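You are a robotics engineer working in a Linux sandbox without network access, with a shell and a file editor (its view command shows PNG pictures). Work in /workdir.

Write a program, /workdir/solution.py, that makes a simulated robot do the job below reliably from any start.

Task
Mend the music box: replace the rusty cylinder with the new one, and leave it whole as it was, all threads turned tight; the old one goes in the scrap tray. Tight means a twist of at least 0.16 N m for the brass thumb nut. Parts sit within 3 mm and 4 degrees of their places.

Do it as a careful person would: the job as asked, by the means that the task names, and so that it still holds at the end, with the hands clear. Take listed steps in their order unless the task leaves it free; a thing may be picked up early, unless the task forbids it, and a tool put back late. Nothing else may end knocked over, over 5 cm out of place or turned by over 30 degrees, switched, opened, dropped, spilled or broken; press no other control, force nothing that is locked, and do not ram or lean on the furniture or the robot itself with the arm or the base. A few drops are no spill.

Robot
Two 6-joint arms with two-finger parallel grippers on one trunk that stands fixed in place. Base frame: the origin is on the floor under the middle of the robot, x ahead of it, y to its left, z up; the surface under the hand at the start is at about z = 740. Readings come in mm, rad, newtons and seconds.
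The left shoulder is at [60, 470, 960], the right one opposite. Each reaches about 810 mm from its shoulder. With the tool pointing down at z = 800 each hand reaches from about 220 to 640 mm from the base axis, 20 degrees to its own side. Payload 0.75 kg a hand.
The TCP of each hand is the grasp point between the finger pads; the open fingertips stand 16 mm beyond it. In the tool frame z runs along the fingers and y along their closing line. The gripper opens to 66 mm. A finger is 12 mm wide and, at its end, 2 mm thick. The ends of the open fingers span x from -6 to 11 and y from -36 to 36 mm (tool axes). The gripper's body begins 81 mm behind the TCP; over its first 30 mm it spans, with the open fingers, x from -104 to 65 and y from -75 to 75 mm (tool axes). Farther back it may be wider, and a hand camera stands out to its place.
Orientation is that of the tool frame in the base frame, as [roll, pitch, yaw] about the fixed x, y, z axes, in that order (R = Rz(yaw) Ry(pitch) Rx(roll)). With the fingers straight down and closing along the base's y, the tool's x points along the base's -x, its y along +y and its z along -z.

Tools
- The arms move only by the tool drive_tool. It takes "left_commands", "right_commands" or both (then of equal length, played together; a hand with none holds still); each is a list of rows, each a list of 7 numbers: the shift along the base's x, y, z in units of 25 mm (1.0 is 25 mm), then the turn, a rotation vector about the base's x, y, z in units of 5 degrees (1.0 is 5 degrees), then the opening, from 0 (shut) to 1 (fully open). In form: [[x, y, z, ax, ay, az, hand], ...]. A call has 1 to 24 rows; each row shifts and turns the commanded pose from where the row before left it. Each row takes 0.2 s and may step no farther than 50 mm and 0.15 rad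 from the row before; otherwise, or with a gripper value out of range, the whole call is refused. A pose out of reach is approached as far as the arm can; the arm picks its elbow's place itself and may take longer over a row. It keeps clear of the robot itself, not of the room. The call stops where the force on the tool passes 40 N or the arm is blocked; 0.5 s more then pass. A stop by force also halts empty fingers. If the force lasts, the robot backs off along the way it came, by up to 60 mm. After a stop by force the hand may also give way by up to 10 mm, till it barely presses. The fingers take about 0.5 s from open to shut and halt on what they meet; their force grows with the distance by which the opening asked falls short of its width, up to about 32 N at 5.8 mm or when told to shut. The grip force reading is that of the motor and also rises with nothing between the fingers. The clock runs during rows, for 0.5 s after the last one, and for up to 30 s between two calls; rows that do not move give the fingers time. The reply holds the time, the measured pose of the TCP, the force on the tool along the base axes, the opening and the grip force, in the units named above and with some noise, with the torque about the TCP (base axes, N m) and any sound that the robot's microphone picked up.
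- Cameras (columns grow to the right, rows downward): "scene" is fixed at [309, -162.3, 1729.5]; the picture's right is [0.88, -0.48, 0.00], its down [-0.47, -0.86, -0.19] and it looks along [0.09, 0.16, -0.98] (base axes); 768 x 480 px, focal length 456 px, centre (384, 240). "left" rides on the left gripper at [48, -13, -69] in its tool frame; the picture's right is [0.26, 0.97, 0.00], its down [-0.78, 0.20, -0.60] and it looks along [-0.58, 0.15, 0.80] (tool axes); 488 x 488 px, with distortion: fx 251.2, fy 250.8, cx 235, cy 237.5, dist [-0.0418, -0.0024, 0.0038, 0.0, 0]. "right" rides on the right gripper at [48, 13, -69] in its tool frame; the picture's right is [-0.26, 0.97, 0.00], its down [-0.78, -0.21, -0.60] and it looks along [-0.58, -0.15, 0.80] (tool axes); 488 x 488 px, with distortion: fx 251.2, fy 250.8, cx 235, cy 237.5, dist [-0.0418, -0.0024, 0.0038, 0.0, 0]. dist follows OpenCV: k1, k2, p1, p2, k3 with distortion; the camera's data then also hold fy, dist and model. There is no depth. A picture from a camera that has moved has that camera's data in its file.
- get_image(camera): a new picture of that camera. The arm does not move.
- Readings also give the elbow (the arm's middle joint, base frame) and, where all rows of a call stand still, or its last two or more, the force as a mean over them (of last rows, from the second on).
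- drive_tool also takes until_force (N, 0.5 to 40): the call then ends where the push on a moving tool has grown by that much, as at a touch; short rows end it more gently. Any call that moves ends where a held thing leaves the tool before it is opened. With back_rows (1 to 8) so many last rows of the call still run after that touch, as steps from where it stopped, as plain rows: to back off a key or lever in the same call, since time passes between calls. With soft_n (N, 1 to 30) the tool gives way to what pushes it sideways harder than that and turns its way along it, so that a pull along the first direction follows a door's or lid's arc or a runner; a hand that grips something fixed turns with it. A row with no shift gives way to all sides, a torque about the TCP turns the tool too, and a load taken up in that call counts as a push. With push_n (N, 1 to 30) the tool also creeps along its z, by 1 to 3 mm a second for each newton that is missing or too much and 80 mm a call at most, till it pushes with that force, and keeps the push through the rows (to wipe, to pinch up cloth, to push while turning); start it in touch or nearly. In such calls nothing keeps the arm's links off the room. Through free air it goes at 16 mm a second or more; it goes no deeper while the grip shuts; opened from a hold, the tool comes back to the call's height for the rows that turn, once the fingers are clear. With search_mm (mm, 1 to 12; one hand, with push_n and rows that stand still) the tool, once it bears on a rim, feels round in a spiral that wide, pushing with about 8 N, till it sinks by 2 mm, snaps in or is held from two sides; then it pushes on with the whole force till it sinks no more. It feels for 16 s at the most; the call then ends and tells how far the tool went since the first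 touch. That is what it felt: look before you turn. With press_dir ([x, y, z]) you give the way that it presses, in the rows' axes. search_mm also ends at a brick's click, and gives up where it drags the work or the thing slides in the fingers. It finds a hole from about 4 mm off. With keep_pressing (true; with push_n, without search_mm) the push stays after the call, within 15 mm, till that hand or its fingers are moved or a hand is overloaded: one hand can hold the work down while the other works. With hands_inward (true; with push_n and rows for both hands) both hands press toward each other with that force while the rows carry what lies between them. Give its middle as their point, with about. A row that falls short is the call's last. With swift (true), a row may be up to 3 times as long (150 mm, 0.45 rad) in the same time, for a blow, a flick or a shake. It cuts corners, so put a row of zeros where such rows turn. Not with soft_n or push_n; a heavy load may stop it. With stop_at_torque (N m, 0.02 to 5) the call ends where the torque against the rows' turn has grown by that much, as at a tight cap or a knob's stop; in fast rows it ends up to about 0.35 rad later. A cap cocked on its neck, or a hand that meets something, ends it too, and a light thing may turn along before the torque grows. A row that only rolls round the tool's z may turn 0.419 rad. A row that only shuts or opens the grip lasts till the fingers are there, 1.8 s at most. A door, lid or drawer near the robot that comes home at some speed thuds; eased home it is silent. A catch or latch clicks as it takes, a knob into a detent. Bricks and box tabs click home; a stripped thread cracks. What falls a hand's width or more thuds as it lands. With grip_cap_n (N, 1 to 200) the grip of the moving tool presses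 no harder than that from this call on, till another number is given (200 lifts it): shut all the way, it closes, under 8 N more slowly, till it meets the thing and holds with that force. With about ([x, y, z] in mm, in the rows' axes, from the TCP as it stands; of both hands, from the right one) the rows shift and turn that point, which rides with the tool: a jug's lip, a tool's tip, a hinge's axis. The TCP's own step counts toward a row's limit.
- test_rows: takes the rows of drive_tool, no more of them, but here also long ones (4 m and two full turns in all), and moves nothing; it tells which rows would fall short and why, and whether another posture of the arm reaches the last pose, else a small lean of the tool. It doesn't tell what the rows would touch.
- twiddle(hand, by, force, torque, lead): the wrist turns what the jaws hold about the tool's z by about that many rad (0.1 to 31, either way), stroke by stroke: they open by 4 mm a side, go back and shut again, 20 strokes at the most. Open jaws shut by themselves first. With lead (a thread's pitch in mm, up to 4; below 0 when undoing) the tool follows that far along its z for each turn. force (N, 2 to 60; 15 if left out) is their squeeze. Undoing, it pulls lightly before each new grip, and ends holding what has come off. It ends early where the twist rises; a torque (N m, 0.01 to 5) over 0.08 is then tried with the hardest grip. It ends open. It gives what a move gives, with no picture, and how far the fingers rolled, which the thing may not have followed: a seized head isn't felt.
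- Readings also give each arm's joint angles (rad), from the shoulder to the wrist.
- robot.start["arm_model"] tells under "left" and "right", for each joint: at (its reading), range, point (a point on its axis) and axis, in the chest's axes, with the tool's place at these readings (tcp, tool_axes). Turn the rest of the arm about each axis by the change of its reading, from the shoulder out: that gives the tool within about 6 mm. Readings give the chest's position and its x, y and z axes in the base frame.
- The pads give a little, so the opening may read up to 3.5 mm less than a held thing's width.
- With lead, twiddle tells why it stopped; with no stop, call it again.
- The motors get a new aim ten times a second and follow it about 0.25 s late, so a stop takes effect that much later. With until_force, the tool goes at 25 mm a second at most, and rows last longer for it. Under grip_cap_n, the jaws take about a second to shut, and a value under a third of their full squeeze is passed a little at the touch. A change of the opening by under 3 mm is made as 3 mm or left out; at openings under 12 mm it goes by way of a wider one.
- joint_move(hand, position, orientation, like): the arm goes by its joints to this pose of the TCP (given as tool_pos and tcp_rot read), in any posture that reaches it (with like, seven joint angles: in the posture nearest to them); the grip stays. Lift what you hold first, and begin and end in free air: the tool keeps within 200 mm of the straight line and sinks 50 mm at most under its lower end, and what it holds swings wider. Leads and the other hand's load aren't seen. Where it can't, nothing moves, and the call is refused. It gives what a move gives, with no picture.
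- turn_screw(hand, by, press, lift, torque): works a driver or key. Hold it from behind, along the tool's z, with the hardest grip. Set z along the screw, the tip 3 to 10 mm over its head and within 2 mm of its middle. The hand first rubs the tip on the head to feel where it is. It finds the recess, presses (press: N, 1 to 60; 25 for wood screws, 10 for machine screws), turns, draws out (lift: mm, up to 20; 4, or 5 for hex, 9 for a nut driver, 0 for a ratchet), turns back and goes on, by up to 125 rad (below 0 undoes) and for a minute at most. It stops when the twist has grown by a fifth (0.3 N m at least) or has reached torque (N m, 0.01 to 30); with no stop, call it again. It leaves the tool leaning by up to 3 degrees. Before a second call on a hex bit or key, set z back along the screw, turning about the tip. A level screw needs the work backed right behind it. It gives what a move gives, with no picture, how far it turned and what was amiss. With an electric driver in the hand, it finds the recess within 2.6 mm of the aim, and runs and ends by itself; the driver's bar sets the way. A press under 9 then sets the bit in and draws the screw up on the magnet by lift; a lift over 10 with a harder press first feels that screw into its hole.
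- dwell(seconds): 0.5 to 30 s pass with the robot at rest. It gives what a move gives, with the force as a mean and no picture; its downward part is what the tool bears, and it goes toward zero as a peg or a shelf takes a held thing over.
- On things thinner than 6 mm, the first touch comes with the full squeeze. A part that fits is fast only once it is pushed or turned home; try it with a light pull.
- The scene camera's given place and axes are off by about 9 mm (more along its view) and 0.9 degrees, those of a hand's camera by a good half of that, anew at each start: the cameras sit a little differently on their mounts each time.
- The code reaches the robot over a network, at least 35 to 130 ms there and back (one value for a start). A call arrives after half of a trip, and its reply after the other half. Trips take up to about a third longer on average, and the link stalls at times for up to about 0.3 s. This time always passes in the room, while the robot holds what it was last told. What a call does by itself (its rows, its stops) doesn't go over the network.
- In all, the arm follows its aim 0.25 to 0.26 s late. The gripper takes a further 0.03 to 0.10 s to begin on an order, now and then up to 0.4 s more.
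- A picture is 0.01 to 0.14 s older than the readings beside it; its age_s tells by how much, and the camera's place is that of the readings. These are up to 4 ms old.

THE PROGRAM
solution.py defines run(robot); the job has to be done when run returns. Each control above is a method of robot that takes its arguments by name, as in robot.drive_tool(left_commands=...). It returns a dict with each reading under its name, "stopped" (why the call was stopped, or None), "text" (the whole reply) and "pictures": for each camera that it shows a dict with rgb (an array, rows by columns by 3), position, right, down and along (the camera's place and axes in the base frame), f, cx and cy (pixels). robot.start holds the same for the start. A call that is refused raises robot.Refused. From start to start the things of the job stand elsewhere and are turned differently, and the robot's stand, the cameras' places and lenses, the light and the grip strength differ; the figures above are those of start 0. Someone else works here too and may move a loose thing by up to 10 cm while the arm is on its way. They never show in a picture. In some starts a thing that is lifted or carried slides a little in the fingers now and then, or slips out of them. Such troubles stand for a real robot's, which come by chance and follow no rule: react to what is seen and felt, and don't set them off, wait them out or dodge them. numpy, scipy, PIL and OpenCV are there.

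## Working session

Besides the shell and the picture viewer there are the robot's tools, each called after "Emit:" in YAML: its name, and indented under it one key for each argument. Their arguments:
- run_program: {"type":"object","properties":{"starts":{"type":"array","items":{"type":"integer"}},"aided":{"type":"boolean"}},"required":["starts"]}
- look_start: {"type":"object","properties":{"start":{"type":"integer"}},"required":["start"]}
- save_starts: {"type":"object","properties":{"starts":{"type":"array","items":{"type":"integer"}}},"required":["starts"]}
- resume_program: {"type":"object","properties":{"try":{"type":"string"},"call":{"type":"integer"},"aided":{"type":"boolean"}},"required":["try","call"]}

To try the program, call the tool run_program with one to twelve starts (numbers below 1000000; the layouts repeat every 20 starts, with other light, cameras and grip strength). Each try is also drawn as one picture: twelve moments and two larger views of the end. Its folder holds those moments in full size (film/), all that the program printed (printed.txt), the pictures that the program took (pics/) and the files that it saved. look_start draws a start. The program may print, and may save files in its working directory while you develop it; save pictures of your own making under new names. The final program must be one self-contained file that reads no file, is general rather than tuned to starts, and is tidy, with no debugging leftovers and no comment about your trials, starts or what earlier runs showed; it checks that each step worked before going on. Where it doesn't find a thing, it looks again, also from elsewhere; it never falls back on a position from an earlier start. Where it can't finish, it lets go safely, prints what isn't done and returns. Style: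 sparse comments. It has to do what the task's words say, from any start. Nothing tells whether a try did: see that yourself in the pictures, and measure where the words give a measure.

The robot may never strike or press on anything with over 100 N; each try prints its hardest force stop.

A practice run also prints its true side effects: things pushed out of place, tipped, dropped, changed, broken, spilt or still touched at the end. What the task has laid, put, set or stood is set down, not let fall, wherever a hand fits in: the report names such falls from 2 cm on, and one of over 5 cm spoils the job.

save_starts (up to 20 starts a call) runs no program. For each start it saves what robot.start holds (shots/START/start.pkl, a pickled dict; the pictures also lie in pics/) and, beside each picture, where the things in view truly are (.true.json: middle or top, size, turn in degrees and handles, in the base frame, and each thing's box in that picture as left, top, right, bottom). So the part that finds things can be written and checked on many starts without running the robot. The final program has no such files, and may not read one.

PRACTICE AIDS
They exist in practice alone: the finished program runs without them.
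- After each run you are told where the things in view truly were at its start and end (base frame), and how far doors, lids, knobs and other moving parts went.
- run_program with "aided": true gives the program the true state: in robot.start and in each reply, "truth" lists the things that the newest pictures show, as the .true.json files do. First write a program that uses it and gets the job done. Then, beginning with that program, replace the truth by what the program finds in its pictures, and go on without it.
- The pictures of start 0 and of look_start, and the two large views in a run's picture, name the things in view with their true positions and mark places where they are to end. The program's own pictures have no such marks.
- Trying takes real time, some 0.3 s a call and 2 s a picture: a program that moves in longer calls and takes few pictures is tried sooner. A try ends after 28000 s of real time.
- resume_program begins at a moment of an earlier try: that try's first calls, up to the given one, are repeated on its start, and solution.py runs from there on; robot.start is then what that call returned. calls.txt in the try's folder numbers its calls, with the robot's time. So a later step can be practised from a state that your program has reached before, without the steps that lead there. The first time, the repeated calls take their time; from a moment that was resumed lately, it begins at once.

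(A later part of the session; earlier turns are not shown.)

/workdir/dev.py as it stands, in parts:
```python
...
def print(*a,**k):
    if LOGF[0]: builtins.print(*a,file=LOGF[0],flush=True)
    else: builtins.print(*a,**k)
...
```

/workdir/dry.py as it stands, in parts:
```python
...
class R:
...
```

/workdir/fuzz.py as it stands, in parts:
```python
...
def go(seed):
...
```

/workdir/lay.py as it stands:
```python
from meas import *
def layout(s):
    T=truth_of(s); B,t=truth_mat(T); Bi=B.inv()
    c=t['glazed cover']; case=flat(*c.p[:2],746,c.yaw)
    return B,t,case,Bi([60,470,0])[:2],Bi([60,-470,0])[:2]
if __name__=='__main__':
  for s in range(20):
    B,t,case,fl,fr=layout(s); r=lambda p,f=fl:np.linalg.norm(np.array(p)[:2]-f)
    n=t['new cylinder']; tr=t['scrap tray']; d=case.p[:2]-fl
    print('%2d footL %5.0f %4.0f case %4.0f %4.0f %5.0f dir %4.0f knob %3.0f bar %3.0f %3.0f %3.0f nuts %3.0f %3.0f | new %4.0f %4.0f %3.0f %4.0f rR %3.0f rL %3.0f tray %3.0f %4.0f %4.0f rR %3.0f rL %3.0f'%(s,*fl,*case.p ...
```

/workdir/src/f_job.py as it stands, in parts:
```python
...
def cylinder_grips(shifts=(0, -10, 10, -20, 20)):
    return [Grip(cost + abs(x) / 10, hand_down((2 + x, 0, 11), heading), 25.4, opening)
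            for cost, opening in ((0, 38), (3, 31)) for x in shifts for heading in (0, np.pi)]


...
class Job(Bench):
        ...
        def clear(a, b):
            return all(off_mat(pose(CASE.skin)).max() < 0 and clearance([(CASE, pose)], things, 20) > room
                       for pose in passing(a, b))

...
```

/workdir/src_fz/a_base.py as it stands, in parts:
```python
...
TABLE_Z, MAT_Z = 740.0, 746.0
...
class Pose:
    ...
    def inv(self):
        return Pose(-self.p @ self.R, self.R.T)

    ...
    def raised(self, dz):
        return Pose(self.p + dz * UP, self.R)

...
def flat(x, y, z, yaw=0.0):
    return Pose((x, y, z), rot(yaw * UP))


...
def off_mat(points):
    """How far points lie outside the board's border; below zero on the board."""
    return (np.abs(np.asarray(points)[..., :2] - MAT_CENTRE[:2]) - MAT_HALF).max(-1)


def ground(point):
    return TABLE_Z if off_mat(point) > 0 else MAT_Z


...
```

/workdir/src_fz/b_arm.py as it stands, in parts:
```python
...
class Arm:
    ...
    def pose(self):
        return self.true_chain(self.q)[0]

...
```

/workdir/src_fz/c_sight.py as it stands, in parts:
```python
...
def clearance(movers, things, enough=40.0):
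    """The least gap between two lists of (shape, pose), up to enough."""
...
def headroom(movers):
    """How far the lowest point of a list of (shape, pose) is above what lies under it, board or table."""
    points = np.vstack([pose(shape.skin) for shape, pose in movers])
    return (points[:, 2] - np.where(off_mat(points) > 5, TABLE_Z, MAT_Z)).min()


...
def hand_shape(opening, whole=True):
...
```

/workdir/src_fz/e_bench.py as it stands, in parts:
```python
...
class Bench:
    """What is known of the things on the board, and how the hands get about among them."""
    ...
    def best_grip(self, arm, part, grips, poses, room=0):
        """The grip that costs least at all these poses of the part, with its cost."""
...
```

```bash
cd /workdir && cat t58.py; cat fuzz.py; export OMP_NUM_THREADS=1; S='[144]' timeout 300 python3 t58.py 2>&1 | tail -40
```

```text
from fuzz import *
j=go(int(sys.argv[1])) if 0 else None
import fuzz
fuzz.PM,fuzz.PS=0.12,0.05
for seed in eval(os.environ['S']):
    j=go(seed)
    print(getattr(j,'tb','')[-900:])
    print('feet',j.arm.foot,j.helper.foot,'course',[c.p[:2].round() for c in j.course],'case',j.case.pose.p,np.degrees(j.case.pose.yaw))
    for p in j.parts: print(' ',p.name,p.pose.p.round(),round(np.degrees(p.pose.yaw)),'tilt',round(np.degrees(p.pose.tilt)),getattr(p.carrier,'name',''))
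    if j.old.carrier:
      for g in cylinder_grips([0]):
        t=j.old.pose*g.tool
        print(j.effort(j.arm,j.old,j.old.pose,g),j.arm.stretch(t),j.arm.stretch(t.raised(50)),j.arm.stretch(backed(t,30)),j.arm.joints_for(t))
    print(j.arm.limits.T)
"""planner fuzz: python3 fuzz.py 'range(0,100)' [p_move p_slip]"""
from dry import *
import traceback
PM,PS=[float(a) for a in os.environ.get("P","0.12 0.05").split()]
EV=[]; RNG=[None]; J=[None]
def rand_layout(rng):
    def jit(j,case,n,tr):
        while True:
            foot=np.array([rng.uniform(-400,-275),rng.uniform(290,535)]); yaw=np.radians(rng.uniform(-3,3))
            case=flat(rng.uniform(-20,95),rng.uniform(10,200),746,np.radians(rng.uniform(-135,-37)))
            d=np.linalg.norm(case.p[:2]-foot)
            if 390<d<605 and off_mat(case(CASE.skin)).max()<-5 and clearance([(CASE,case)],[(FITTINGS,Pose())])>8: break
        j.cell.base=flat(*foot,0,yaw)*Pose((-60,-470,0))
        while True:
            n=flat(-80,-230,767,-np.pi/2) if rng.random()<.3 else flat(rng.uniform(-62,-40),rng.uniform(-275,-205),746,rng.uniform(-np.pi,np.pi))*LYING
            tr=flat(84,-252,746,-np.pi/2) if rng.random()<.7 else flat(rng.uniform(65,100),rng.uniform(-300,-190),746,np.radians(rng.uniform(-125,-55)))
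            if clearance([(TRAY,tr)],[(CASE,case),(FITTINGS,Pose())])>5 and (n.p[2]>765 or clearance([(CYLINDER,n)],[(FITTINGS,Pose()),(TRAY,tr)])>0): break
        return case,n,tr
    return jit
def land(j,part,at,r,rests,spin):
    rng=RNG[0]
    for k in range(300):
        a=rng.uniform(0,2*np.pi); xy=at[:2]+(r+k/5)*np.sqrt(rng.random())*np.array([np.cos(a),np.sin(a)])
        rest=rests[rng.integers(len(rests))]
        pose=flat(*xy,ground(xy),part.pose.yaw+rng.uniform(-spin,spin))*rest
        o=off_mat(pose(part.shape.skin))
        if (o.max()<0 or o.min()>0) and xy[0]>-215 and clearance([(part.shape,pose)],j.things(*j.group(part)))>1: return pose
    return None
_rf=Bench.reach_for
def rf(s,arm,part,grips,then=()):
    rng=RNG[0]
    if not part.carrier and rng.random()<PM and not any('moved' in e for e in EV):
        p=land(s,part,part.pose.p,100,part.rests[:2] if part in s.nuts else part.rests[:1],0.8)
        if p is not None:
            EV.append('moved %s %s t%.0f'%(part.name,p.p[:2].round(),np.degrees(p.tilt))); part.set(p)
    return _rf(s,arm,part,grips,then)
Bench.reach_for=rf
_tv=Bench.travel
def tv(s,arm,goal):
    rng=RNG[0]; a=arm.pose.p; _tv(s,arm,goal); part=s.held(arm)
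    if part and rng.random()<PS and not any('slip' in e for e in EV):
        t=rng.random(); rests=part.rests
        if part is s.bridge: rests=list(rests)+[tipped(BRIDGE,-ON_ITS_SIDE)]
        if part in s.nuts: rests=[rests[0],rests[1],rests[1],rests[3]]
        p=land(s,part,a*t+goal.p*(1-t),20 if part is s.cover else 60,rests,0.4)
        if p is not None:
            EV.append('slip %s %s t%.0f'%(part.name,p.p[:2].round(),np.degrees(p.tilt))); part.set(p); raise Failed('slipped')
Bench.travel=tv
def settle(s,arm,part,*a,**k):
    P=part.pose; t=P.tilt
    if part in s.nuts and t>0.05:
        part.set(flat(*P.p[:2],ground(P.p),np.arctan2(*P.R[1::-1,2]))*NUT_RESTS[0 if t<.45 else 1 if t<2.6 else 3])
    elif part is s.bridge and t>0.05:
        roll=np.arctan2(*P.R[2,1:]); y=np.arctan2(P.R[1,0],P.R[0,0])
        part.set(flat(*P(part.middle)[:2],ground(P.p),y)*(Pose() if t<.75 else tipped(BRIDGE,np.sign(roll)*ON_ITS_SIDE) if t<2.6 else BRIDGE_RESTS[2]))
Bench.find=settle
def fdraw(s,goal,*a):
    rng=RNG[0]; g=goal.moved(np.r_[rng.normal(0,4,2),0,0,0,rng.normal(0,.05)])
    t=s.arm.pose.moved(g.p-s.case.pose.p); s.case.set(g)
    if s.arm.joints_for(t) is not None: s.arm.move(t)
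    return True
Job.draw=fdraw
def fscrew(s,nut):
    Job.comes_off=lambda s:False
    try: s.start_nut(nut); s.regrip(nut,2.65); s.let_go(s.arm,nut,s.case.pose*nut.seat,s.case)
    finally: Job.comes_off=lambda s:True
Job.screw_on=fscrew
def build(seed):
    rng=RNG[0]=np.random.default_rng(seed); EV.clear(); TR.clear(); Job.comes_off=lambda s:True
    j=J[0]=setup(seed%20,rand_layout(rng) if seed//20%2 else None)
    for a in j.cell.arms: a.errors[:12]=0.7*ERROR_SD[:12]*rng.normal(size=12)
    j.retire(j.helper); j.busy=None; j.plan()
    return j
def go(seed):
    t0=time.time(); j=build(seed); msg='ok'; out=io.StringIO()
    with contextlib.redirect_stdout(out):
        for what,step in j.steps()[1:]:
            try: j.attempt(step)
            except Failed as e: msg=f'FAIL {what}: {e}'; j.tb=''.join(traceback.format_exception(e.__cause__)); break
    L=[l[24:] if l.startswith('Start') else l for l in out.getvalue().splitlines() if l.startswith(('Starting','Not done')) and not l.endswith(': slipped')]
    print(seed,msg,'|','; '.join(EV),'|','; '.join(dict.fromkeys(L)),'%.0fs'%(time.time()-t0),flush=True)
    return j
if __name__=='__main__':
    for s in eval(sys.argv[1]): go(s)
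 > travel r [ -42.6 -308.1 1000. ]
144 FAIL put the rusty cylinder in the scrap tray: there is no room to put the rusty cylinder down |  | there is no room to put the rusty cylinder down 35s
Traceback (most recent call last):
  File "/workdir/src/f_job.py", line 99, in attempt
    return step()
  File "/workdir/src/f_job.py", line 411, in scrap_old
    self.fetch(arm, old, cylinder_grips([0]) if old.carrier else cylinder_grips(), rise=40)
    ~~~~~~~~~~^^^^^^^^^^^^^^^^^^^^^^^^^^^^^^^^^^^^^^^^^^^^^^^^^^^^^^^^^^^^^^^^^^^^^^^^^^^^^
  File "/workdir/src/f_job.py", line 184, in fetch
    self.put(other, part, self.free_spot(part, between, np.pi / 8 * np.arange(-6, 7), holds))
                          ~~~~~~~~~~~~~~^^^^^^^^^^^^^^^^^^^^^^^^^^^^^^^^^^^^^^^^^^^^^^^^^^^^
  File "/workdir/src/e_bench.py", line 463, in free_spot
    raise Failed(f'there is no room to put the {part.name} down')
dev.Failed: there is no room to put the rusty cylinder down

feet [-274.05  487.05] [-287.67 -450.  ] course [array([-2., 45.]), array([-2., 45.]), array([-10., 101.])] case [-10.73 105.9  746.  ] -83.65636637152073
  case [-11. 106. 746.] -84 tilt 0 
  cover [ 22. 524. 740.] -176 tilt 0 
  bridge [ 22. 272. 746.] -175 tilt 0 
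  thumb nut [ -2. 332. 746.] 103 tilt 0 
  thumb nut [ 94. 212. 746.] 93 tilt 0 
  rusty cylinder [106. 104. 800.] -84 tilt 1 left
  new cylinder [ -80. -230.  767.] -90 tilt 0 
  scrap tray [  84. -252.  746.] -90 tilt 0 
0.07620287202109015 546.901216922629 553.3391938233277 550.7655724287922 [ 0.78  0.85  1.09  0.01  1.23 -0.65]
0.07620287202109015 546.901216922629 553.3391938233277 550.7655724287922 [0.78 0.85 1.09 0.01 1.23 2.49]
0.07620287202109015 546.901216922629 553.3391938233277 550.7655724287922 [ 0.78  0.85  1.09  0.01  1.23 -0.65]
0.07620287202109015 546.901216922629 553.3391938233277 550.7655724287922 [0.78 0.85 1.09 0.01 1.23 2.49]
[[-3.05 -1.82  0.03 -3.05 -1.83 -3.05]
 [ 3.05  1.22  3.11  3.05  2.2   3.05]]
```

```bash
cd /workdir && export OMP_NUM_THREADS=1; cat > t61.py <<'E'
from fuzz import *
import fuzz
fuzz.PM,fuzz.PS=0.12,0.05
j=go(144)
part=j.old; other=j.arm; arm=j.helper
print(part.local.p, part.local.R.round(2), part.grip)
grips=cylinder_grips([0])
things=j.things(part)+j.bad_spots
print('bad',j.bad_spots)
rest=part.rests[0]
hand = hand_shape(round(part.grip.opening + 14)), rest.raised(MAT_Z) * part.local.inv()
print('headroom',headroom([hand]))
for x in range(-170,60,24):
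  for y in range(-100,100,24):
    if not all(230 < np.hypot(*(a.foot - (x, y))) < 570 for a in (arm,other)): continue
    row=[]
    for turn in np.pi/8*np.arange(-6,7,2):
        spot=flat(x,y,ground((x,y)),part.pose.yaw+turn)*rest
        c=clearance([(part.shape,spot)],things); o=off_mat(spot(part.shape.skin)).max()
        if c<6 or o>-10: row.append('   --   '); continue
        row.append('%3.0f/%3.0f '%(j.best_grip(other,part,[part.as_held],[spot],14)[0],j.best_grip(arm,part,grips[:2],[spot],14)[0]))
    print(x,y,*row)
E
timeout 500 python3 t61.py 2>&1 | tail -70
```

```text
 > travel r [ -42.6 -308.1 1000. ]
144 FAIL put the rusty cylinder in the scrap tray: there is no room to put the rusty cylinder down |  | there is no room to put the rusty cylinder down 38s
[ 2.  0. 11.] [[-1.  0. -0.]
 [-0.  1.  0.]
 [ 0. -0. -1.]] Grip(cost=0.0, tool=<dev.Pose object at 0x7f40fab69790>, width=25.4, opening=38, skew=<dev.Pose object at 0x7f40e6764470>)
bad []
headroom 8.909329993718075
-170 -52    --       --       --       --       --       --       --   
-170 -28    --       --       --       --       --       --       --   
-170 -4    --       --       --       --       --       --       --   
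-170 20    --       --       --       --       --       --       --   
-170 44    --       --       --       --       --       --       --   
-170 68    --       --       --       --       --       --       --   
-170 92    --       --       --       --       --       --       --   
-146 -52    --       --       --       --       --       --       --   
-146 -28    --       --       --       --       --       --       --   
-146 -4    --       --       --       --       --       --       --   
-146 20    --       --       --       --       --       --       --   
-146 44    --       --       --       --       --       --       --   
-146 68    --       --       --       --       --       --       --   
-146 92    --       --       --       --       --       --       --   
-122 -52    --       --       --    247/246     --       --       --   
-122 -28    --       --       --    246/246     --       --       --   
-122 -4    --       --       --    246/246     --       --       --   
-122 20    --       --       --    246/246     --       --       --   
-122 44    --       --       --    246/246     --       --       --   
-122 68    --       --       --    246/246     --       --       --   
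-122 92    --       --       --    247/247     --       --       --   
-98 -52    --       --       --       --       --       --       --   
-98 -28    --       --       --       --       --       --       --   
-98 -4    --       --       --       --       --       --       --   
-98 20    --       --       --       --       --       --       --   
-98 44    --       --       --       --       --       --       --   
-98 68    --       --       --       --       --       --       --   
-74 -28    --       --       --       --       --       --       --   
-74 -4    --       --       --       --       --       --       --   
-74 20    --       --       --       --       --       --       --   
-74 44    --       --       --       --       --       --       --   
-74 68    --       --       --       --       --       --       --   
-50 -28    --       --       --       --       --       --       --   
-50 -4    --       --       --       --       --       --       --   
-50 20    --       --       --       --       --       --       --   
-50 44    --       --       --       --       --       --       --   
-50 68    --       --       --       --       --       --       --   
-26 -4    --       --       --       --       --       --       --   
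-26 20    --       --       --       --       --       --       --   
-26 44    --       --       --       --       --       --       --   
-2 -4    --       --       --       --       --       --       --   
-2 20    --       --       --       --       --       --       --   
22 20    --       --       --       --       --       --       --   
```

```bash
cd /workdir && cat src/d_parts.py; sed -n 1,400p src/b_arm.py
```

```text
def case_shape():
    s = Shape().block((-118.5, 118.5), (-59.6, 59.6), (0, 37.5), 5).block((-112, 112), (-51.8, 51.8), (39, 45.2), 4)
    s.block((-33, 43), (-44, -2), (67.3, 69.3), 3).block((-33, 43), (-44, -24), (45, 67.3), 3)
    s.drum((-66, -28, 45), (-66, -28, 62), 16, gap=2.5).box((118, 143), (-20, 20), (2, 38))
    for k in (-1, 0, 1):
        s.ring(np.array([5.1 + 27 * k, -34, 69.8]), 3.4)
    for k in (-1, 1):
        s.block(sorted((47 * k, 93.7 * k)), (0.3, 23.7), (45, 72), 3, foot=True)
        s.drum((82 * k, 12, 72), (82 * k, 12, 84), 3, (), 1.0)
    return s


def cover_shape():
    s = Shape().block((-119.1, 119.1), (-59.1, 59.1), (0, 70), 4, foot=True)
    s.solids, s.skin = [], s.skin[:0]
    for k in (-1, 1):
        s.box(sorted((113 * k, 119.1 * k)), (-59.1, 59.1), (0, 70))
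        s.box((-119.1, 119.1), sorted((53 * k, 59.1 * k)), (0, 70))
        s.box(sorted((104 * k, 119.1 * k)), (-59.1, 59.1), (65, 70))
        s.box((-119.1, 119.1), sorted((44 * k, 59.1 * k)), (65, 70))
        s.frame(sorted((16 * k, 104 * k)), (-44, 44), 70, cut=7, gap=3)
    return s.box((-16, 16), (-59.1, 59.1), (65, 70)).drum((0, 0, 84), (0, 0, 91.5), 10, (1,), 1.0)


def bridge_shape():
    s = Shape().block((-53, 53), (-5.7, 5.7), (15.3, 23.5), foot=True)
    for k in (-1, 1):
        s.block(sorted((47.1 * k, 93.9 * k)), (-11.8, 11.8), (0.2, 4.6), foot=True)
        s.block(sorted((47.5 * k, 53 * k)), (-5.7, 5.7), (4.6, 23.5))
        s.ring(np.array([82 * k, 0, 4.8]), 3.5, gap=1.0)
    return s


def nut_shape():
    s = Shape().drum((0, 0, 15.8), (0, 0, 26), 13.0, (0,), 1.0).drum((0, 0, 0), (0, 0, 15.8), 7.35, (0,), 1.0)
    s.solid(np.vstack([12.25 * spokes(2, 16) + 26.9 * UP, 20 * UP]))
    return s.ring(26.9 * UP, 12.25, gap=1.0).ring(26.9 * UP, 3.1, gap=0.6)


def cylinder_shape():
    s = Shape().drum((-33.2, 0, 0), (43.2, 0, 0), 12.9).drum((-45, 0, 0), (-39.8, 0, 0), 15.7)
    return s.drum((-58.5, 0, 0), (58.5, 0, 0), 3)


def tray_shape():
    s = Shape().box((-90, 90), (-50, 50), (0, 4)).frame((-94.5, 94.5), (-53.9, 53.9), 25, cut=14, gap=4)
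    for out in spokes(2, 24):
        s.points.append(np.sign(out) * (80.5, 39.9, 0) + 14 * out + 25 * UP)
        s.tangents.append(np.cross(UP, out))
    for k in (-1, 1):
        s.box(sorted((92 * k, 94 * k)), (-54, 54), (0, 25)).box((-94, 94), sorted((52 * k, 54 * k)), (0, 25))
    return s


def fittings_shape():
    """The cradles and pegs that are fixed on the board."""
    s = Shape()
    for x, y in itertools.product((-80, -20), (-177, -283)):
        s.box((x - 11.5, x + 11.5), (y - 5, y + 5), (MAT_Z, MAT_Z + 25))
    for y in (-45, 45):
        s.box((-94, -86), (y - 4, y + 4), (MAT_Z, MAT_Z + 9))
    return s


def tipped(shape, roll=0.0, pitch=0.0):
    """The pose in which a shape, turned like this, touches level ground about the origin."""
    R = rot([0, pitch, 0]) @ rot([roll, 0, 0])
    skin = shape.skin @ R.T
    return Pose((*-(skin.min(0) + skin.max(0))[:2] / 2, -skin[:, 2].min()), R)


def leaning(shape, rolls, pitches, highest):
    """Poses in which a fallen shape might lie on or against other things."""
    poses = [tipped(shape, *turn).raised(z) for *turn, z in itertools.product(rolls, pitches, range(0, 101, 20))]
    return [pose for pose in poses if pose(shape.skin)[:, 2].max() < highest]


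CASE, COVER, BRIDGE, NUT, CYLINDER = case_shape(), cover_shape(), bridge_shape(), nut_shape(), cylinder_shape()
TRAY, FITTINGS = tray_shape(), fittings_shape()
TRUNK = Shape().box((60, 185), (-640, 640), (740, 812))
BACKDROP = Shape().solid([(x, y, z) for x, z in ((190, 740), (325, 1040), (345, 740)) for y in (-270, 270)])
COVER_SEAT, BRIDGE_SEAT = Pose((0, 0, 39)), Pose((0, 12, 72))
CYLINDER_SEAT = Pose((0, 12, 68.3), rot([-0.56, 0, 0]))
NUT_SEATS = [Pose((-82, 12, 77)), Pose((82, 12, 77))]
CASE_LEVELS, TRAY_FLOOR = (45.2, 71.0), 5.0
CRADLES = np.array([(-80, -230, MAT_Z + 21), (-20, -230, MAT_Z + 21)])
LYING = Pose((0, 0, 14.0), rot([0, 0.023, 0]))
NUT_RESTS = [tipped(NUT, pitch=angle) for angle in (0, 1.231, np.pi / 2, np.pi)]
ON_ITS_SIDE = 1.883
BRIDGE_RESTS = [Pose(), tipped(BRIDGE, ON_ITS_SIDE), tipped(BRIDGE, np.pi)]
LEANING = {BRIDGE: leaning(BRIDGE, (0, ON_ITS_SIDE, -ON_ITS_SIDE, np.pi), (0, 0.2, 0.4, 0.6), 110),
           CYLINDER: leaning(CYLINDER, [0], (0, 0.25, -0.25, 0.5, -0.5), 115),
           COVER: leaning(COVER, 0.2 * np.arange(-4, 5), (0, 0.17, 0.34, 0.5), 195)}
CAMERA_MOUNT = {
    'left': Pose((47.5, -12.8, -70.0), nearest_rotation(
        [[0.255, -0.776, -0.577], [0.967, 0.205, 0.152], [0.0, -0.596, 0.803]])),
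    'right': Pose((47.5, 12.8, -69.2), nearest_rotation(
        [[-0.256, -0.776, -0.576], [0.967, -0.205, -0.154], [0.001, -0.596, 0.803]])),
}
# Errors of an arm: joint zeros, foot, camera mount, sag, and a remainder that depends on the posture.
ERROR_SD = np.r_[0.015, 0.01, 0.01, 0.06, 0.03, 0.04, 8, 8, 4, 0.004, 0.006, 0.02,
                 5, 5, 5, 0.007, 0.007, 0.007, 0.005, 0.005, 0.5, 0.5, 0.4, 0.0015, 0.0015, 0.001]
FRICTION_BAND = np.array([3.2, 12.0, 9.0, 2.0, 3.5, 3.0]) * 1e-3
DROOP = np.array([0, -14.0, -8.0, 0, 0, 0]) * 1e-3
LEAST_STEP = np.array([1.0, 3.0, 3.0, 1.5, 1.5, 1.5]) * 1e-3
# Outlines of an open finger's end: the tip's edge, the pad's front edge, the back.
FINGER_FAR = [((0, 0, 15.25), (7.5, 0, 15.25)), ((-2.45, 0, 13), (-9.7, 0, -20)), ((8.4, 2.5, 13), (12.1, 10, -5))]
FINGER_NEAR = [((0, 0, 14.45), (7.5, 0, 14.1)), ((-1.6, 0, 13), (-4.15, 0, -20)), ((8.6, 2.5, 13), (12.35, 10, -5))]


class Arm:
    def __init__(self, cell, name):
        self.cell, self.name = cell, name
        start = cell.reading
        model = start['arm_model'][name]
        chest = Pose(start['chest position'], nearest_rotation(np.array(start['chest axes']).T))
        self.zero = np.array(model['at'])[JOINTS]
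        self.limits = np.array(model['range'])[JOINTS]
        self.points = chest(np.array(model['point'])[JOINTS])
        self.axes = unit(np.array(model['axis'])[JOINTS]) @ chest.R.T
        self.home = chest * Pose(model['tcp'], nearest_rotation(np.array(model['tool_axes']).T))
        self.errors, self.cov = np.zeros(26), np.diag(ERROR_SD ** 2)
        self.q = self.zero.copy()
        self.bias = np.zeros(6)
        self.read()
        self.q_seen, self.slack = self.q.copy(), np.zeros(6)
        self.grip = 1.0
        self.axis, self.axis_samples = -UP, 0
        self.gains = white_balance(start['pictures'][name])
        self.view = View(start['pictures'][name], self.gains)

    def get(self, what):
        return self.cell.reading[f'{self.name}_{what}']

    @property
    def opening(self):
        return float(self.get('opening'))

    @property
    def force(self):
        return self.cell.base.R @ self.get('force')

    def read(self):
        self.read_pose = Pose(self.get('tool_pos'), Rotation.from_euler('xyz', self.get('tcp_rot')).as_matrix())
        self.q = self.solve(self.read_pose.moved(self.bias), np.array(self.get('joint angles'))[JOINTS], self.chain)

    def chain(self, q):
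        """Nominal tool pose in the base frame, and its Jacobian."""
        link, axes, points = Pose(), [], []
        for axis, point, angle in zip(self.axes, self.points, q - self.zero):
            axes.append(link.R @ axis)
            points.append(link(point))
            R = rot(axis * angle)
            link = link * Pose(point - R @ point, R)
        tool, axes = link * self.home, np.array(axes)
        return tool, np.vstack([np.cross(axes, tool.p - np.array(points)).T, axes.T])

    def true_chain(self, q, errors=None):
        """True tool pose in the mat's frame, and its Jacobian."""
        x = self.errors if errors is None else errors
        lever = self.chain(q)[1][2] / 400
        tool, J = self.chain(q + x[:6] + np.r_[0, x[18:20] * lever[1:3], 0, 0, 0])
        foot = Pose(self.points[1])
        frame = self.cell.base * foot.moved(x[6:12]) * foot.inv()
        return (frame * tool).moved(x[20:]), np.vstack([frame.R @ J[:3], frame.R @ J[3:]])

    def mount(self, errors=None):
        return CAMERA_MOUNT[self.name].moved((self.errors if errors is None else errors)[12:18])

    @property
    def pose(self):
        return self.true_chain(self.q)[0]

    @property
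    def aim(self):
        """The commanded joints. Each trails its command by its droop and its slack."""
        return self.q + DROOP + self.slack

    @property
    def foot(self):
        return self.cell.base(self.points[1] + self.errors[6:9])[:2]

    def stretch(self, pose):
        """How far the wrist is from the shoulder with the tool at this pose."""
        return np.linalg.norm(pose((0, 0, -200)) - self.cell.base(self.points[1] + self.errors[6:9]))

    def bearing(self, point):
        return np.arctan2(*(point[:2] - self.foot)[::-1])

    def solve(self, pose, q, chain):
        q = q.copy()
        for _ in range(40):
            tool, J = chain(q)
            e = pose.minus(tool)
            if np.abs(e * [1, 1, 1, 200, 200, 200]).max() < 0.005:
                break
            W = np.array([1, 1, 1, 200, 200, 200])[:, None] * J
            step = np.linalg.solve(W.T @ W + 20 * np.eye(6), W.T @ (e * [1, 1, 1, 200, 200, 200]))
            q += step / max(1.0, np.abs(step).max() / 0.4)
            q[2] = max(q[2], 0.1)
        return q

    def joints_for(self, pose):
        """Joint readings that bring the true tool to this pose, or None if out of reach."""
        if self.stretch(pose) > 600:
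            return None
        turn = (-1 if self.name == 'left' else 1) * wrap(self.bearing(pose.p) - self.cell.base.yaw)
        seed = np.array([turn, 0.5, 1.5, 0.0, 1.1, turn])
        tool, J = self.true_chain(seed)
        seed[5] += wrap(pose.yaw - tool.yaw) * np.sign(J[5, 5])
        q = self.solve(pose, seed, self.true_chain)
        q[5] = wrap(q[5])
        miss = pose.minus(self.true_chain(q)[0])
        inside = np.all(q > self.limits[:, 0] + 0.06) and np.all(q < self.limits[:, 1] - 0.06)
        return q if inside and q[2] > 0.4 and np.linalg.norm(miss[:3]) < 0.5 else None

    def call(self, method, **arguments):
        self.cell.reading = getattr(self.cell.robot, method)(**arguments)
        self.read()
        return self.cell.reading

    def drive(self, rows, **options):
        rows = [[float(v) for v in row] + [float(self.grip)] for row in rows]
        reply = self.call('drive_tool', **{f'{self.name}_commands': rows}, **options)
        for row in rows:
            self.axis = rot(np.radians(5) * np.array(row[3:6])) @ self.axis
        if reply['stopped']:
            self.slack, self.axis_samples = np.zeros(6), 0
        return reply['stopped']

    def refine_axis(self):
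        """The commanded tool's axis follows from the rows played, and from the joints as a mean over free moves."""
        off = self.chain(self.aim)[0].R[:, 2] - self.axis
        self.axis_samples = min(self.axis_samples + 1, 7) if np.linalg.norm(off) < 0.035 else 1
        self.axis = unit(self.axis + off / self.axis_samples)

    def stay(self, rows, **options):
        """Plays rows that leave the wrist's command where it is. The joints may yet creep toward it."""
        aim = self.aim
        stopped = self.drive(rows, **options)
        if not stopped:
            self.slack = aim - self.q - DROOP
        return stopped

    def rest(self, rows=2, **options):
        return self.stay(np.zeros((rows, 6)), **options)

    def follow(self, path, loaded=False, **options):
        """Plays commanded poses (base frame); tells why it stopped, if it did."""
        before, aim = self.q.copy(), self.chain(self.aim)[0]
        path = split_steps(aim, path)
        for i in range(0, len(path), 24):
            part, last = path[i:i + 24], self.q.copy()
            rows = [b.minus(a) / np.r_[[25.0] * 3, [np.radians(5)] * 3] for a, b in zip([aim] + part, part)]
            stopped = self.drive(rows, **options)
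            if stopped:
                return stopped
            aim = part[-1]
        lag = self.solve(aim, self.q, self.chain) - self.q - DROOP
        moved = self.q - (last if len(path) % 24 > 3 else before)
        self.slack = lag if loaded else np.where(np.abs(moved) > 2 * LEAST_STEP, FRICTION_BAND * np.sign(moved),
                                                 np.clip(lag, -FRICTION_BAND, FRICTION_BAND))
        if not loaded and len(path) > 2:
            self.refine_axis()
        return None

    def nudge(self, d):
        """Shifts and turns the command by d, on top of whatever it leads the tool by."""
        aim, step = self.aim, self.solve(self.pose.moved(d), self.q, self.true_chain) - self.q
        n = int(np.linalg.norm(d[:3]) / 6) + 1
        return self.follow([self.chain(aim + step * (i + 1) / n)[0] for i in range(n)], loaded=True)

    def relax(self):
        """Takes the command back to where the tool is, so that it presses on nothing."""
        self.follow([self.chain(self.q + DROOP)[0]], loaded=True)

    def steer(self, goal, step=25.0, turn=0.13, **options):
        """Goes straight to these joint readings, leading each joint by its friction."""
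        change = goal - self.q
        lead = DROOP + FRICTION_BAND * np.sign(change) * (np.abs(change) > LEAST_STEP / 2)
        a, b = self.chain(self.q)[0], self.chain(goal)[0]
        sweep = np.linalg.norm(b.minus(a)[3:]) if abs(change[5]) < 2 else np.abs(change[[0, 4, 5]]).sum()
        n = int(np.ceil(max(np.linalg.norm(b.p - a.p) / step, sweep / turn, 1)))
        pace = np.r_[0.4, np.ones(n - 1), 0.5, 0.15] if n > 2 else np.ones(n)
        path = []
        for t in np.cumsum(pace) / pace.sum():
            between = self.q + t * change
            q = self.solve(Pose(a.p + t * (b.p - a.p), self.chain(between)[0].R), between, self.chain)
            path.append(self.chain(q + lead)[0])
        return self.follow(path, **options)

    def move(self, pose, **options):
        goal = self.joints_for(pose)
        if goal is None:
            raise Failed(f'the {self.name} hand cannot reach {np.round(pose.p)}')
        return self.steer(goal, **options)

    def roll(self, angle, step=0.4, **options):
        """Turns the tool about its own axis, counterclockwise as seen from behind it."""
        n = int(np.ceil(abs(angle) / step))
        row = np.r_[0, 0, 0, -self.axis * angle / n / np.radians(5)]
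        for i in range(0, n, 24):
            stopped = self.stay([row] * min(n - i, 24), **options)
            if stopped:
                return stopped
            self.slack[5] = FRICTION_BAND[5] * np.sign(angle)
        return None

    def set_grip(self, width, **options):
        self.grip = float(np.clip(width / FULL_OPEN, 0, 1))
        self.rest(1, **options)

    def absorb(self, H, residual, noise):
        gain = self.cov @ H.T @ np.linalg.inv(H @ self.cov @ H.T + noise)
        self.errors += gain @ residual
        self.cov -= gain @ H @ self.cov
        self.cov = (self.cov + self.cov.T) / 2

    def camera(self, q, errors=None):
        return self.true_chain(q, errors)[0] * self.mount(errors)

    def camera_slopes(self, q):
        pose = self.camera(q)
        return np.array([self.camera(q, self.errors + 1e-3 * s).minus(pose) for s in np.diag(ERROR_SD)]).T / (
            1e-3 * ERROR_SD)

    def snap(self):
        view = View(self.cell.robot.get_image(camera=self.name)['pictures'][self.name], self.gains)
        tool = view.given * CAMERA_MOUNT[self.name].inv()
        view.q = self.solve(tool, self.q, self.chain)
        view.tool, view.opening = tool * CAMERA_MOUNT[self.name] * self.mount().inv(), self.opening
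        view.mask_fingers()
        self.bias += 0.3 * (tool.minus(self.read_pose) - self.bias)
        self.q = view.q.copy()
        return view

    def forget(self, q):
        """Lets the part of the errors that depends on the posture fade, as the arm has moved."""
        keep = np.exp(-np.linalg.norm(q - self.q_seen) / 0.6 - 0.03)
        fade = np.r_[np.ones(20), np.full(6, keep)]
        self.errors *= fade
        self.cov = self.cov * np.outer(fade, fade) + np.diag((1 - fade ** 2) * ERROR_SD ** 2)
        self.cov[[6, 7, 11], [6, 7, 11]] += np.array([0.05, 0.05, 1e-4]) ** 2
        self.q_seen = q

    def learn(self, view, measured, info):
        noise = np.linalg.inv(info + 1e-9 * np.eye(6)) + np.diag([0.1, 0.1, 0.1, 4e-4, 4e-4, 4e-4]) ** 2
        errors, cov = self.errors.copy(), self.cov.copy()
        for _ in range(2):
            H = self.camera_slopes(view.q)
            residual = measured.minus(self.camera(view.q)) + H @ (self.errors - errors)
            self.errors, self.cov = errors.copy(), cov.copy()
            self.absorb(H, residual, noise)

    def look(self, view=None):
        """Takes a picture, finds the camera's true pose on the mat's grid, and learns from it."""
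        view = view or self.snap()
        self.forget(view.q)
        guess, H = self.camera(view.q), self.camera_slopes(view.q)
        spread = H @ self.cov @ H.T + np.diag([1.5, 1.5, 1.5, 0.005, 0.005, 0.005]) ** 2
        rays, normals = grid_points(view)
        fit = (guess, None, 0, 0.0)
        if len(rays) > 100:
            fit = fit_grid(rays, normals, guess, guess, np.linalg.inv(spread), view.f[0])
            if fit[3] < 0.8 and len(rays) > 500:
                coarse = search_grid(rays, normals, guess)
                other = fit_grid(rays, normals, coarse, guess, np.linalg.inv(spread) / 25, view.f[0])
                fit = max(fit, other, key=lambda item: item[2])
        measured, info, count, share = fit
        if count > 100 and share > 0.7:
            jump = measured.minus(guess)
            if jump @ np.linalg.solve(H @ self.cov @ H.T + np.linalg.inv(info + 1e-9 * np.eye(6)), jump) > 40:
                self.cov[20:, 20:] += np.diag(jump ** 2)
            self.learn(view, measured, info)
        view.tool = self.true_chain(view.q)[0]
        view.pose = view.tool * self.mount()
        self.view = view
        return view

    def calibrate_mount(self, view, image, least):
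        """Finds where the camera sits on the hand from the outlines of the open fingers."""
        grey = np.log(image.mean(2) + 25)
        points, owners = [], []
        for side in (1, -1):
            lines = FINGER_NEAR if (side < 0) == (self.name == 'left') else FINGER_FAR
            for (a, b), n in zip(lines, (8, 24, 20)):
                points.append((np.linspace(a, b, n) + [0, self.opening / 2, 0]) * [1, side, 1])
                owners.append([3, side * (self.opening / 2 + 2), 4])

        def outline(shift):
            view.pose = self.mount().moved(shift)
            uv = [view.project(p) for p in points]
            normals = [unit((a[-1] - a[0])[::-1] * [-1, 1]) for a in uv]
            normals = [n * np.sign(n @ (a.mean(0) - view.project(o))) for n, a, o in zip(normals, uv, owners)]
            return np.vstack(uv), np.vstack([np.tile(n, (len(a), 1)) for n, a in zip(normals, uv)])

        world_pose = view.pose
        normals, shift = outline(np.zeros(3))[1][::3], np.zeros(3)
        for size, blur in ((2.0, 5), (0.5, 2)):
            shifts = shift + size * np.array(list(itertools.product(range(-11, 12), repeat=3)))
            uv = view.project(np.vstack(points)[::3] - shifts[:, None])
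            contrast = view.sample(uv + blur * normals, grey) - view.sample(uv - blur * normals, grey)
            shift = shifts[np.clip(contrast, -0.3, 0.3).mean(1).argmax()]
        shift, prior = np.r_[shift, 0, 0, 0], np.diag([0, 0, 0, 1, 1, 1] / ERROR_SD[12:18] ** 2) + 0.01 * np.eye(6)
        for reach in (5, 4, 3, 2, 2):
            uv, normals = outline(shift)
            J = np.stack([((outline(shift + d * 1e-3)[0] - uv) * normals).sum(1) * 1e3 for d in np.eye(6)], -1)
            steps = np.arange(-reach, reach + 0.01, 0.25)
            profile = view.sample(uv[:, None] + steps[:, None] * normals[:, None], image).mean(2)
            slope = cv2.GaussianBlur(np.gradient(profile, axis=1), (9, 1), 2)
            e = steps[slope.argmax(1)]
            w = (slope.max(1) > 1) / (1 + (e / (0.3 * reach)) ** 2) ** 2
            info = J.T @ (J * w[:, None])
            shift = shift + np.linalg.solve(info + prior, J.T @ (w * e) - prior @ shift)
        view.pose = world_pose
        good = (np.abs(e) < 0.8) & (slope.max(1) > 1)
        if good.mean() < least or min(good[:52].mean(), good[52:].mean()) < 0.4:
            return False
        noise = np.linalg.inv(info / 4 + 1e-3 * prior) + np.diag([0.3, 0.25, 0.4, 0, 0, 0]) ** 2
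        self.absorb(np.eye(26)[12:18], shift, noise)
        return True


def split_steps(start, path):
    out = []
    for pose in path:
        d = pose.minus(start)
        n = int(np.ceil(max(np.linalg.norm(d[:3]) / 48, np.linalg.norm(d[3:]) / 0.145, 1)))
        out += [start.moved(d * (i + 1) / n) for i in range(n)]
        start = pose
    return out


class Cell:
    """The robot with its two arms, located on the mat. The mat's grid is the world frame."""

    def __init__(self, robot):
        self.robot, self.reading = robot, robot.start
        self.base = Pose((-400, -40, 0))
        self.arms = self.left, self.right = Arm(self, 'left'), Arm(self, 'right')

    def locate(self):
        """Looks at the board with each hand to place the robot on it, and calibrates the hand cameras."""
        views = []
        for arm, side in ((self.left, 1), (self.right, -1)):
            brightest, placed = arm.view.smooth, []
            for n, (x, y, z) in enumerate(((280, 340, 1030), (300, 230, 1040), (260, 400, 1060), (330, 170, 1000),
                                           (330, 300, 980))):
                arm.move(self.base * hand_down((x, side * y + 40, z), 0, -0.2))
                arm.rest()
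                view = arm.snap()
                brightest = np.maximum(brightest, view.smooth)
                placed += [view] if self.place(arm, view) else []
                if n and placed and arm.calibrate_mount(view, brightest, 0.9 - 0.1 * n):
                    break
            else:
                raise Failed(f'the {arm.name} hand does not find the craft board')
            if arm is self.left:
                self.base = self.base.moved(np.r_[(placed[0].pose.p - arm.camera(placed[0].q).p)[:2], 0])
            for view in placed:
                arm.forget(view.q)
                arm.learn(view, view.pose, view.info)
                view.tool = view.pose * arm.mount().inv()
                view.mask_fingers()
            views += placed
        return views

    def place(self, arm, view):
        """Finds a camera's pose from the board's grid and border alone."""
        rays, normals = grid_points(view)
        if len(rays) < 500:
            return False
        guess = arm.camera(view.q)
        view.pose, view.info, _, share = fit_grid(
            rays, normals, search_grid(rays, normals, guess), guess, np.eye(6) * 1e-3, view.f[0])
        shift, border = mat_offset(view)
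        view.pose = view.pose.moved(shift)
        return share > 0.8 and border > 50 and (arm is self.left or np.abs(view.pose.p - guess.p).max() < 70)

    def follow_board(self, arm, view, moved):
        """Finds how much of a hand's move the board has shared. Gives the robot's shift in the board's frame."""
        guess = arm.camera(view.q)
        rays, normals = grid_points(view)
        loose = np.diag(1 / np.array([8, 8, 1.5, 0.005, 0.005, 0.03]) ** 2)
        trail = -moved * np.linspace(0, 1, int(np.linalg.norm(moved) / 4) + 2)[:, None]
        fits = [fit_grid(rays, normals, guess.moved(d), guess.moved(d), loose, view.f[0]) for d in trail[::2]]
        jumps = [fit[0].minus(guess) for fit in fits if fit[2] > 200 and fit[3] > 0.8]
        jump = min(jumps, key=lambda d: np.linalg.norm(d[:3] - trail, axis=1).min() + np.linalg.norm(d) / 10,
                   default=np.zeros(6))
        if np.linalg.norm(jump[:2]) < 1.5 and abs(jump[5]) < 0.006:
            return Pose()
        shift = guess.moved(jump * (1, 1, 0, 0, 0, 1)) * guess.inv()
        self.base = shift * self.base
```

```bash
cd /workdir && cat t60.py t59.py; cat dry.py | head -80; export OMP_NUM_THREADS=1; S='[229]' timeout 300 python3 t58.py 2>&1 | grep -v travel | tail -30
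```

```text
from fuzz import *
tools=[seat*hand_down(NUT_GRIP,0) for seat in NUT_SEATS]+[CYLINDER_SEAT*cylinder_grips()[0].tool]
def lay(seed):
    rng=np.random.default_rng(seed); return setup(0,rand_layout(rng))
if __name__=='__main__':
  for s in eval(sys.argv[1]):
    j=lay(s); c=j.case.pose; t0=time.time(); j.plan(); dt=time.time()-t0
    inward=unit(np.r_[j.arm.foot-c.p[:2],0]); legs=[b.p-a.p for a,b in zip(j.course,j.course[1:])]
    st=[round(j.arm.stretch(j.course[-1]*t)) for t in tools]
    print(s,max(st),'foot',j.arm.foot.round(),'case',c.p[:2].round(),'yaw %.0f'%np.degrees(c.yaw),'peg %.0f'%clearance([(CASE,c)],[(FITTINGS,Pose())],100),'edge %.0f'%off_mat(c(CASE.skin)).max(),'stretch',[round(j.arm.stretch(c*t)) for t in tools],'->',st,*['%s(in %.2f y %.2f)'%(l[:2].round(),unit(l)@inward,abs(unit(l)@c.R[:,1])) for l in legs if l.any()],'%.0fs'%dt,flush=True)
from dry import *
for s in range(20):
    j=setup(s); c=j.case.pose; j.plan()
    tools=[seat*hand_down(NUT_GRIP,0) for seat in NUT_SEATS]+[CYLINDER_SEAT*cylinder_grips()[0].tool]
    B=j.cell.base.inv()
    print(s,'foot',j.arm.foot.round(),'case',c.p[:2].round(),'yaw %.0f'%np.degrees(c.yaw),'base',B(c.p)[:2].round(),'d %.0f'%np.linalg.norm(c.p[:2]-j.arm.foot),'r %.0f'%np.linalg.norm(B(c.p)[:2]),'peg %.0f'%clearance([(CASE,c)],[(FITTINGS,Pose())],100),'edge %.0f'%off_mat(c(CASE.skin)).max(),'stretch',[round(j.arm.stretch(c*t)) for t in tools],'->',[round(j.arm.stretch(j.course[-1]*t)) for t in tools],*[(k.p-c.p)[:2].round() for k in j.course[1:]])
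"""kinematic dry run of the planning on all layouts"""
import sys,io,contextlib,time
import dev
from lay import *
class R:
    def __init__(s,st): s.start=st; s.n=0
def fake_follow(self,path,loaded=False,**k):
    for P in path:
        self.q=self.solve(P,self.q+DROOP,self.chain)-DROOP; TR.append((self.name,self.pose.p))
    return None
def fake_steer(self,goal,**k):
    a=self.pose; self.q=goal.copy(); TR.append((self.name,a.p,self.pose.p)); return None
Arm.steer=fake_steer; Arm.relax=lambda s:None; Arm.settle=lambda s,p,*a,**k: s.move(p)
def fake_roll(s,a,**k): s.q[5]+=a
Arm.roll=fake_roll
def fake_grip(s,w,**k): s.grip=w/66
Arm.set_grip=fake_grip; Arm.rest=lambda s,*a,**k:None
Arm.opening=property(lambda s:s.grip*66 if s.grip else 25.)
Arm.look=lambda s,*a:None; Arm.view=None
Bench.track=lambda s,*a,**k:0; Bench.inspect=lambda s,*a:None; Bench.feel=lambda s,*a:None
def fake_close(s,arm,part): arm.grip=0; return True
Bench.close=fake_close
def fake_creep(s,arm,goal,*a,**k): arm.move(goal); return 0
Bench.creep=fake_creep
class FF:
    share=1;count=0;chi=0
    def __init__(s,p): s.pose=p
    def temper(s,*a): return s
Bench.fit=lambda s,part,v,g,*a,**k:FF(g); Bench.clutter=lambda s,*a:0
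Job.regrip=lambda s,nut,a:(s.arm.move(s.wrist_at(nut.pose(NUT_GRIP),a)),6.)[1]
Bench.find=lambda s,*a,**k:None
def fake_draw(s,goal,*a):
    t=s.arm.pose.moved(goal.p-s.case.pose.p); s.case.set(goal); s.arm.move(t); return True
Job.draw=fake_draw; Job.comes_off=lambda s:True
def fake_screw(s,nut):
    Job.comes_off=lambda s:False
    s.start_nut(nut); s.regrip(nut,2.65); s.let_go(s.arm,nut,s.case.pose*nut.seat,s.case)
    Job.comes_off=lambda s:True
Job.screw_on=fake_screw; Arm.nudge=lambda s,*a:None
def setup(s,jit=None):
    B,t,case,fl,fr=layout(s); st=pickle.load(open(f'/workdir/shots/{s}/start.pkl','rb'))
    j=Job(R(st)); j.cell.base=B.inv()
    j.arm,j.helper=j.cell.arms
    n=t['new cylinder']; tr=t['scrap tray']; tr=flat(*tr.p[:2],746,tr.yaw)
    if jit: case,n,tr=jit(j,case,n,tr)
    j.case.set(case); j.home=case; j.new.set(n); j.tray.set(tr)
    for part, seat in zip((j.cover, j.bridge, j.old, *j.nuts),(COVER_SEAT, BRIDGE_SEAT, CYLINDER_SEAT, *NUT_SEATS)): part.set(case * seat, j.case)
    return j
def draw(j,im,col,parts=None):
    px=lambda P:np.round(np.c_[(640-P[:,1])*.34,(250-P[:,0])*.34]).astype(np.int32)
    for sh,po in parts:
        if sh is FITTINGS:
            for q in px(sh.skin): im[q[1],q[0]]=col
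        else: cv2.polylines(im,[cv2.convexHull(px(po(sh.skin)))],True,col)
    return px
TR=[]
def one(s,jit=None):
    j=setup(s,jit); TR.clear(); im=np.zeros((170,370,3),np.uint8); msg='ok'; t0=time.time()
    px=draw(j,im,(110,110,110),j.things()); cv2.polylines(im,[px(np.array([[-180,-420],[180,-420],[180,440],[-180,440]]))],True,(60,60,255))
    def snap(col,*ps): draw(j,im,col,[(p.shape,p.pose) for p in ps])
    try:
        with contextlib.redirect_stdout(io.StringIO()):
            j.retire(j.helper); j.busy=None
            j.take_cover_off(); snap((255,120,0),j.cover)
            j.slide_case(j.course); snap((255,255,255),j.case)
            for nut in j.nuts: j.unscrew(nut); snap((255,255,0),nut)
            j.take_bridge_off(); snap((0,255,255),j.bridge)
            j.scrap_old(); snap((255,0,0),j.old)
            j.fit_new(); j.fit_bridge()
            if hasattr(j,'screw_on'):
                Job.run_down=lambda s,nut,seat:s.let_go(s.arm,nut,s.case.pose*seat,s.case)
                for nut in j.nuts: j.screw_on(nut)
                j.slide_case(j.course[::-1]); j.fit_cover(); j.retire(j.arm)
    except Failed as e: msg=str(e)
    cv2.putText(im,f'{s} {msg}',(2,10),0,.35,(255,255,0))
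    print(s,msg,'shift',*[c.p[:2]-j.home.p[:2] for c in j.course[1:]],'%.0fs'%(time.time()-t0),flush=True)
    return im
if __name__=='__main__':
    S=[int(a) for a in sys.argv[1:]] or range(20)
    sheet([one(s) for s in S],4)
229 FAIL fit the bridge: there is no room to put the bridge down | moved rusty cylinder [-93. -92.] t1; slip bridge [103. 207.] t108 | there is no room to put the bridge down 72s
Traceback (most recent call last):
  File "/workdir/src/f_job.py", line 94, in attempt
    self.free_hands()
    ~~~~~~~~~~~~~~~^^
  File "/workdir/src/f_job.py", line 109, in free_hands
    self.park(self.held(arm), arm.pose.p)
    ~~~~~~~~~^^^^^^^^^^^^^^^^^^^^^^^^^^^^
  File "/workdir/src/f_job.py", line 258, in park
    self.put(arm, part, self.free_spot(part, near, turns, [(arm, [part.as_held])] + holds, keep_free, rest))
                        ~~~~~~~~~~~~~~^^^^^^^^^^^^^^^^^^^^^^^^^^^^^^^^^^^^^^^^^^^^^^^^^^^^^^^^^^^^^^^^^^^^^
  File "/workdir/src/e_bench.py", line 463, in free_spot
    raise Failed(f'there is no room to put the {part.name} down')
dev.Failed: there is no room to put the bridge down

feet [-285.41  517.31] [-343.06 -423.29] course [array([ 15., 128.]), array([ 15., 128.]), array([  7., 168.])] case [  0.74 166.09 746.  ] -93.56549132004322
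  case [  1. 166. 746.] -94 tilt 0 
  cover [ 22. 536. 740.] -5 tilt 0 
  bridge [109. 284. 784.] -89 tilt 108 left
  thumb nut [ 22. 368. 746.] 108 tilt 0 
  thumb nut [-38. 344. 746.] 94 tilt 0 
  rusty cylinder [  84. -252.  765.] 90 tilt 1 
  new cylinder [ 13. 165. 814.] -94 tilt 32 case
  scrap tray [  84. -252.  746.] -90 tilt 0 
[[-3.05 -1.82  0.03 -3.05 -1.83 -3.05]
 [ 3.05  1.22  3.11  3.05  2.2   3.05]]
```

```bash
cd /workdir && export OMP_NUM_THREADS=1; cat > t62.py <<'E'
from fuzz import *
import fuzz
fuzz.PM,fuzz.PS=0.12,0.05
LOG=[]
_fs=Bench.free_spot; _bg=Bench.best_grip
def fs(s,part,near,turns,holds,keep_free=(),rest=None):
    LOG.clear()
    try: 
        r=_fs(s,part,near,turns,holds,keep_free,rest)
        if part is s.bridge: print('spot',r.p.round(),np.degrees([r.yaw,r.tilt]).round(),'grip',part.grip.cost,part.grip.width,part.local.inv().p.round(),'tilt in hand',np.degrees(part.local.tilt).round())
        return r
    except Failed:
        print('FAILED rest tilt',np.degrees(rest.tilt),'grip',part.grip.cost,part.grip.width,part.local.inv().p.round(),np.degrees(part.local.tilt).round(),len(LOG))
        for l in sorted(LOG,key=lambda l:l[0])[:8]: print(l)
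        raise SystemExit
def bg(s,arm,part,grips,poses,room=0):
    r=_bg(s,arm,part,grips,poses,room); LOG.append((round(r[0],1) if r[0]<1e9 else 1e9,len(grips),poses[0].p.round(),round(np.degrees(poses[0].yaw)))); return r
Bench.free_spot=fs; Bench.best_grip=bg
j=go(229)
E
timeout 500 python3 t62.py 2>&1 | grep -v travel | tail -30
```

```text
(no output)
```

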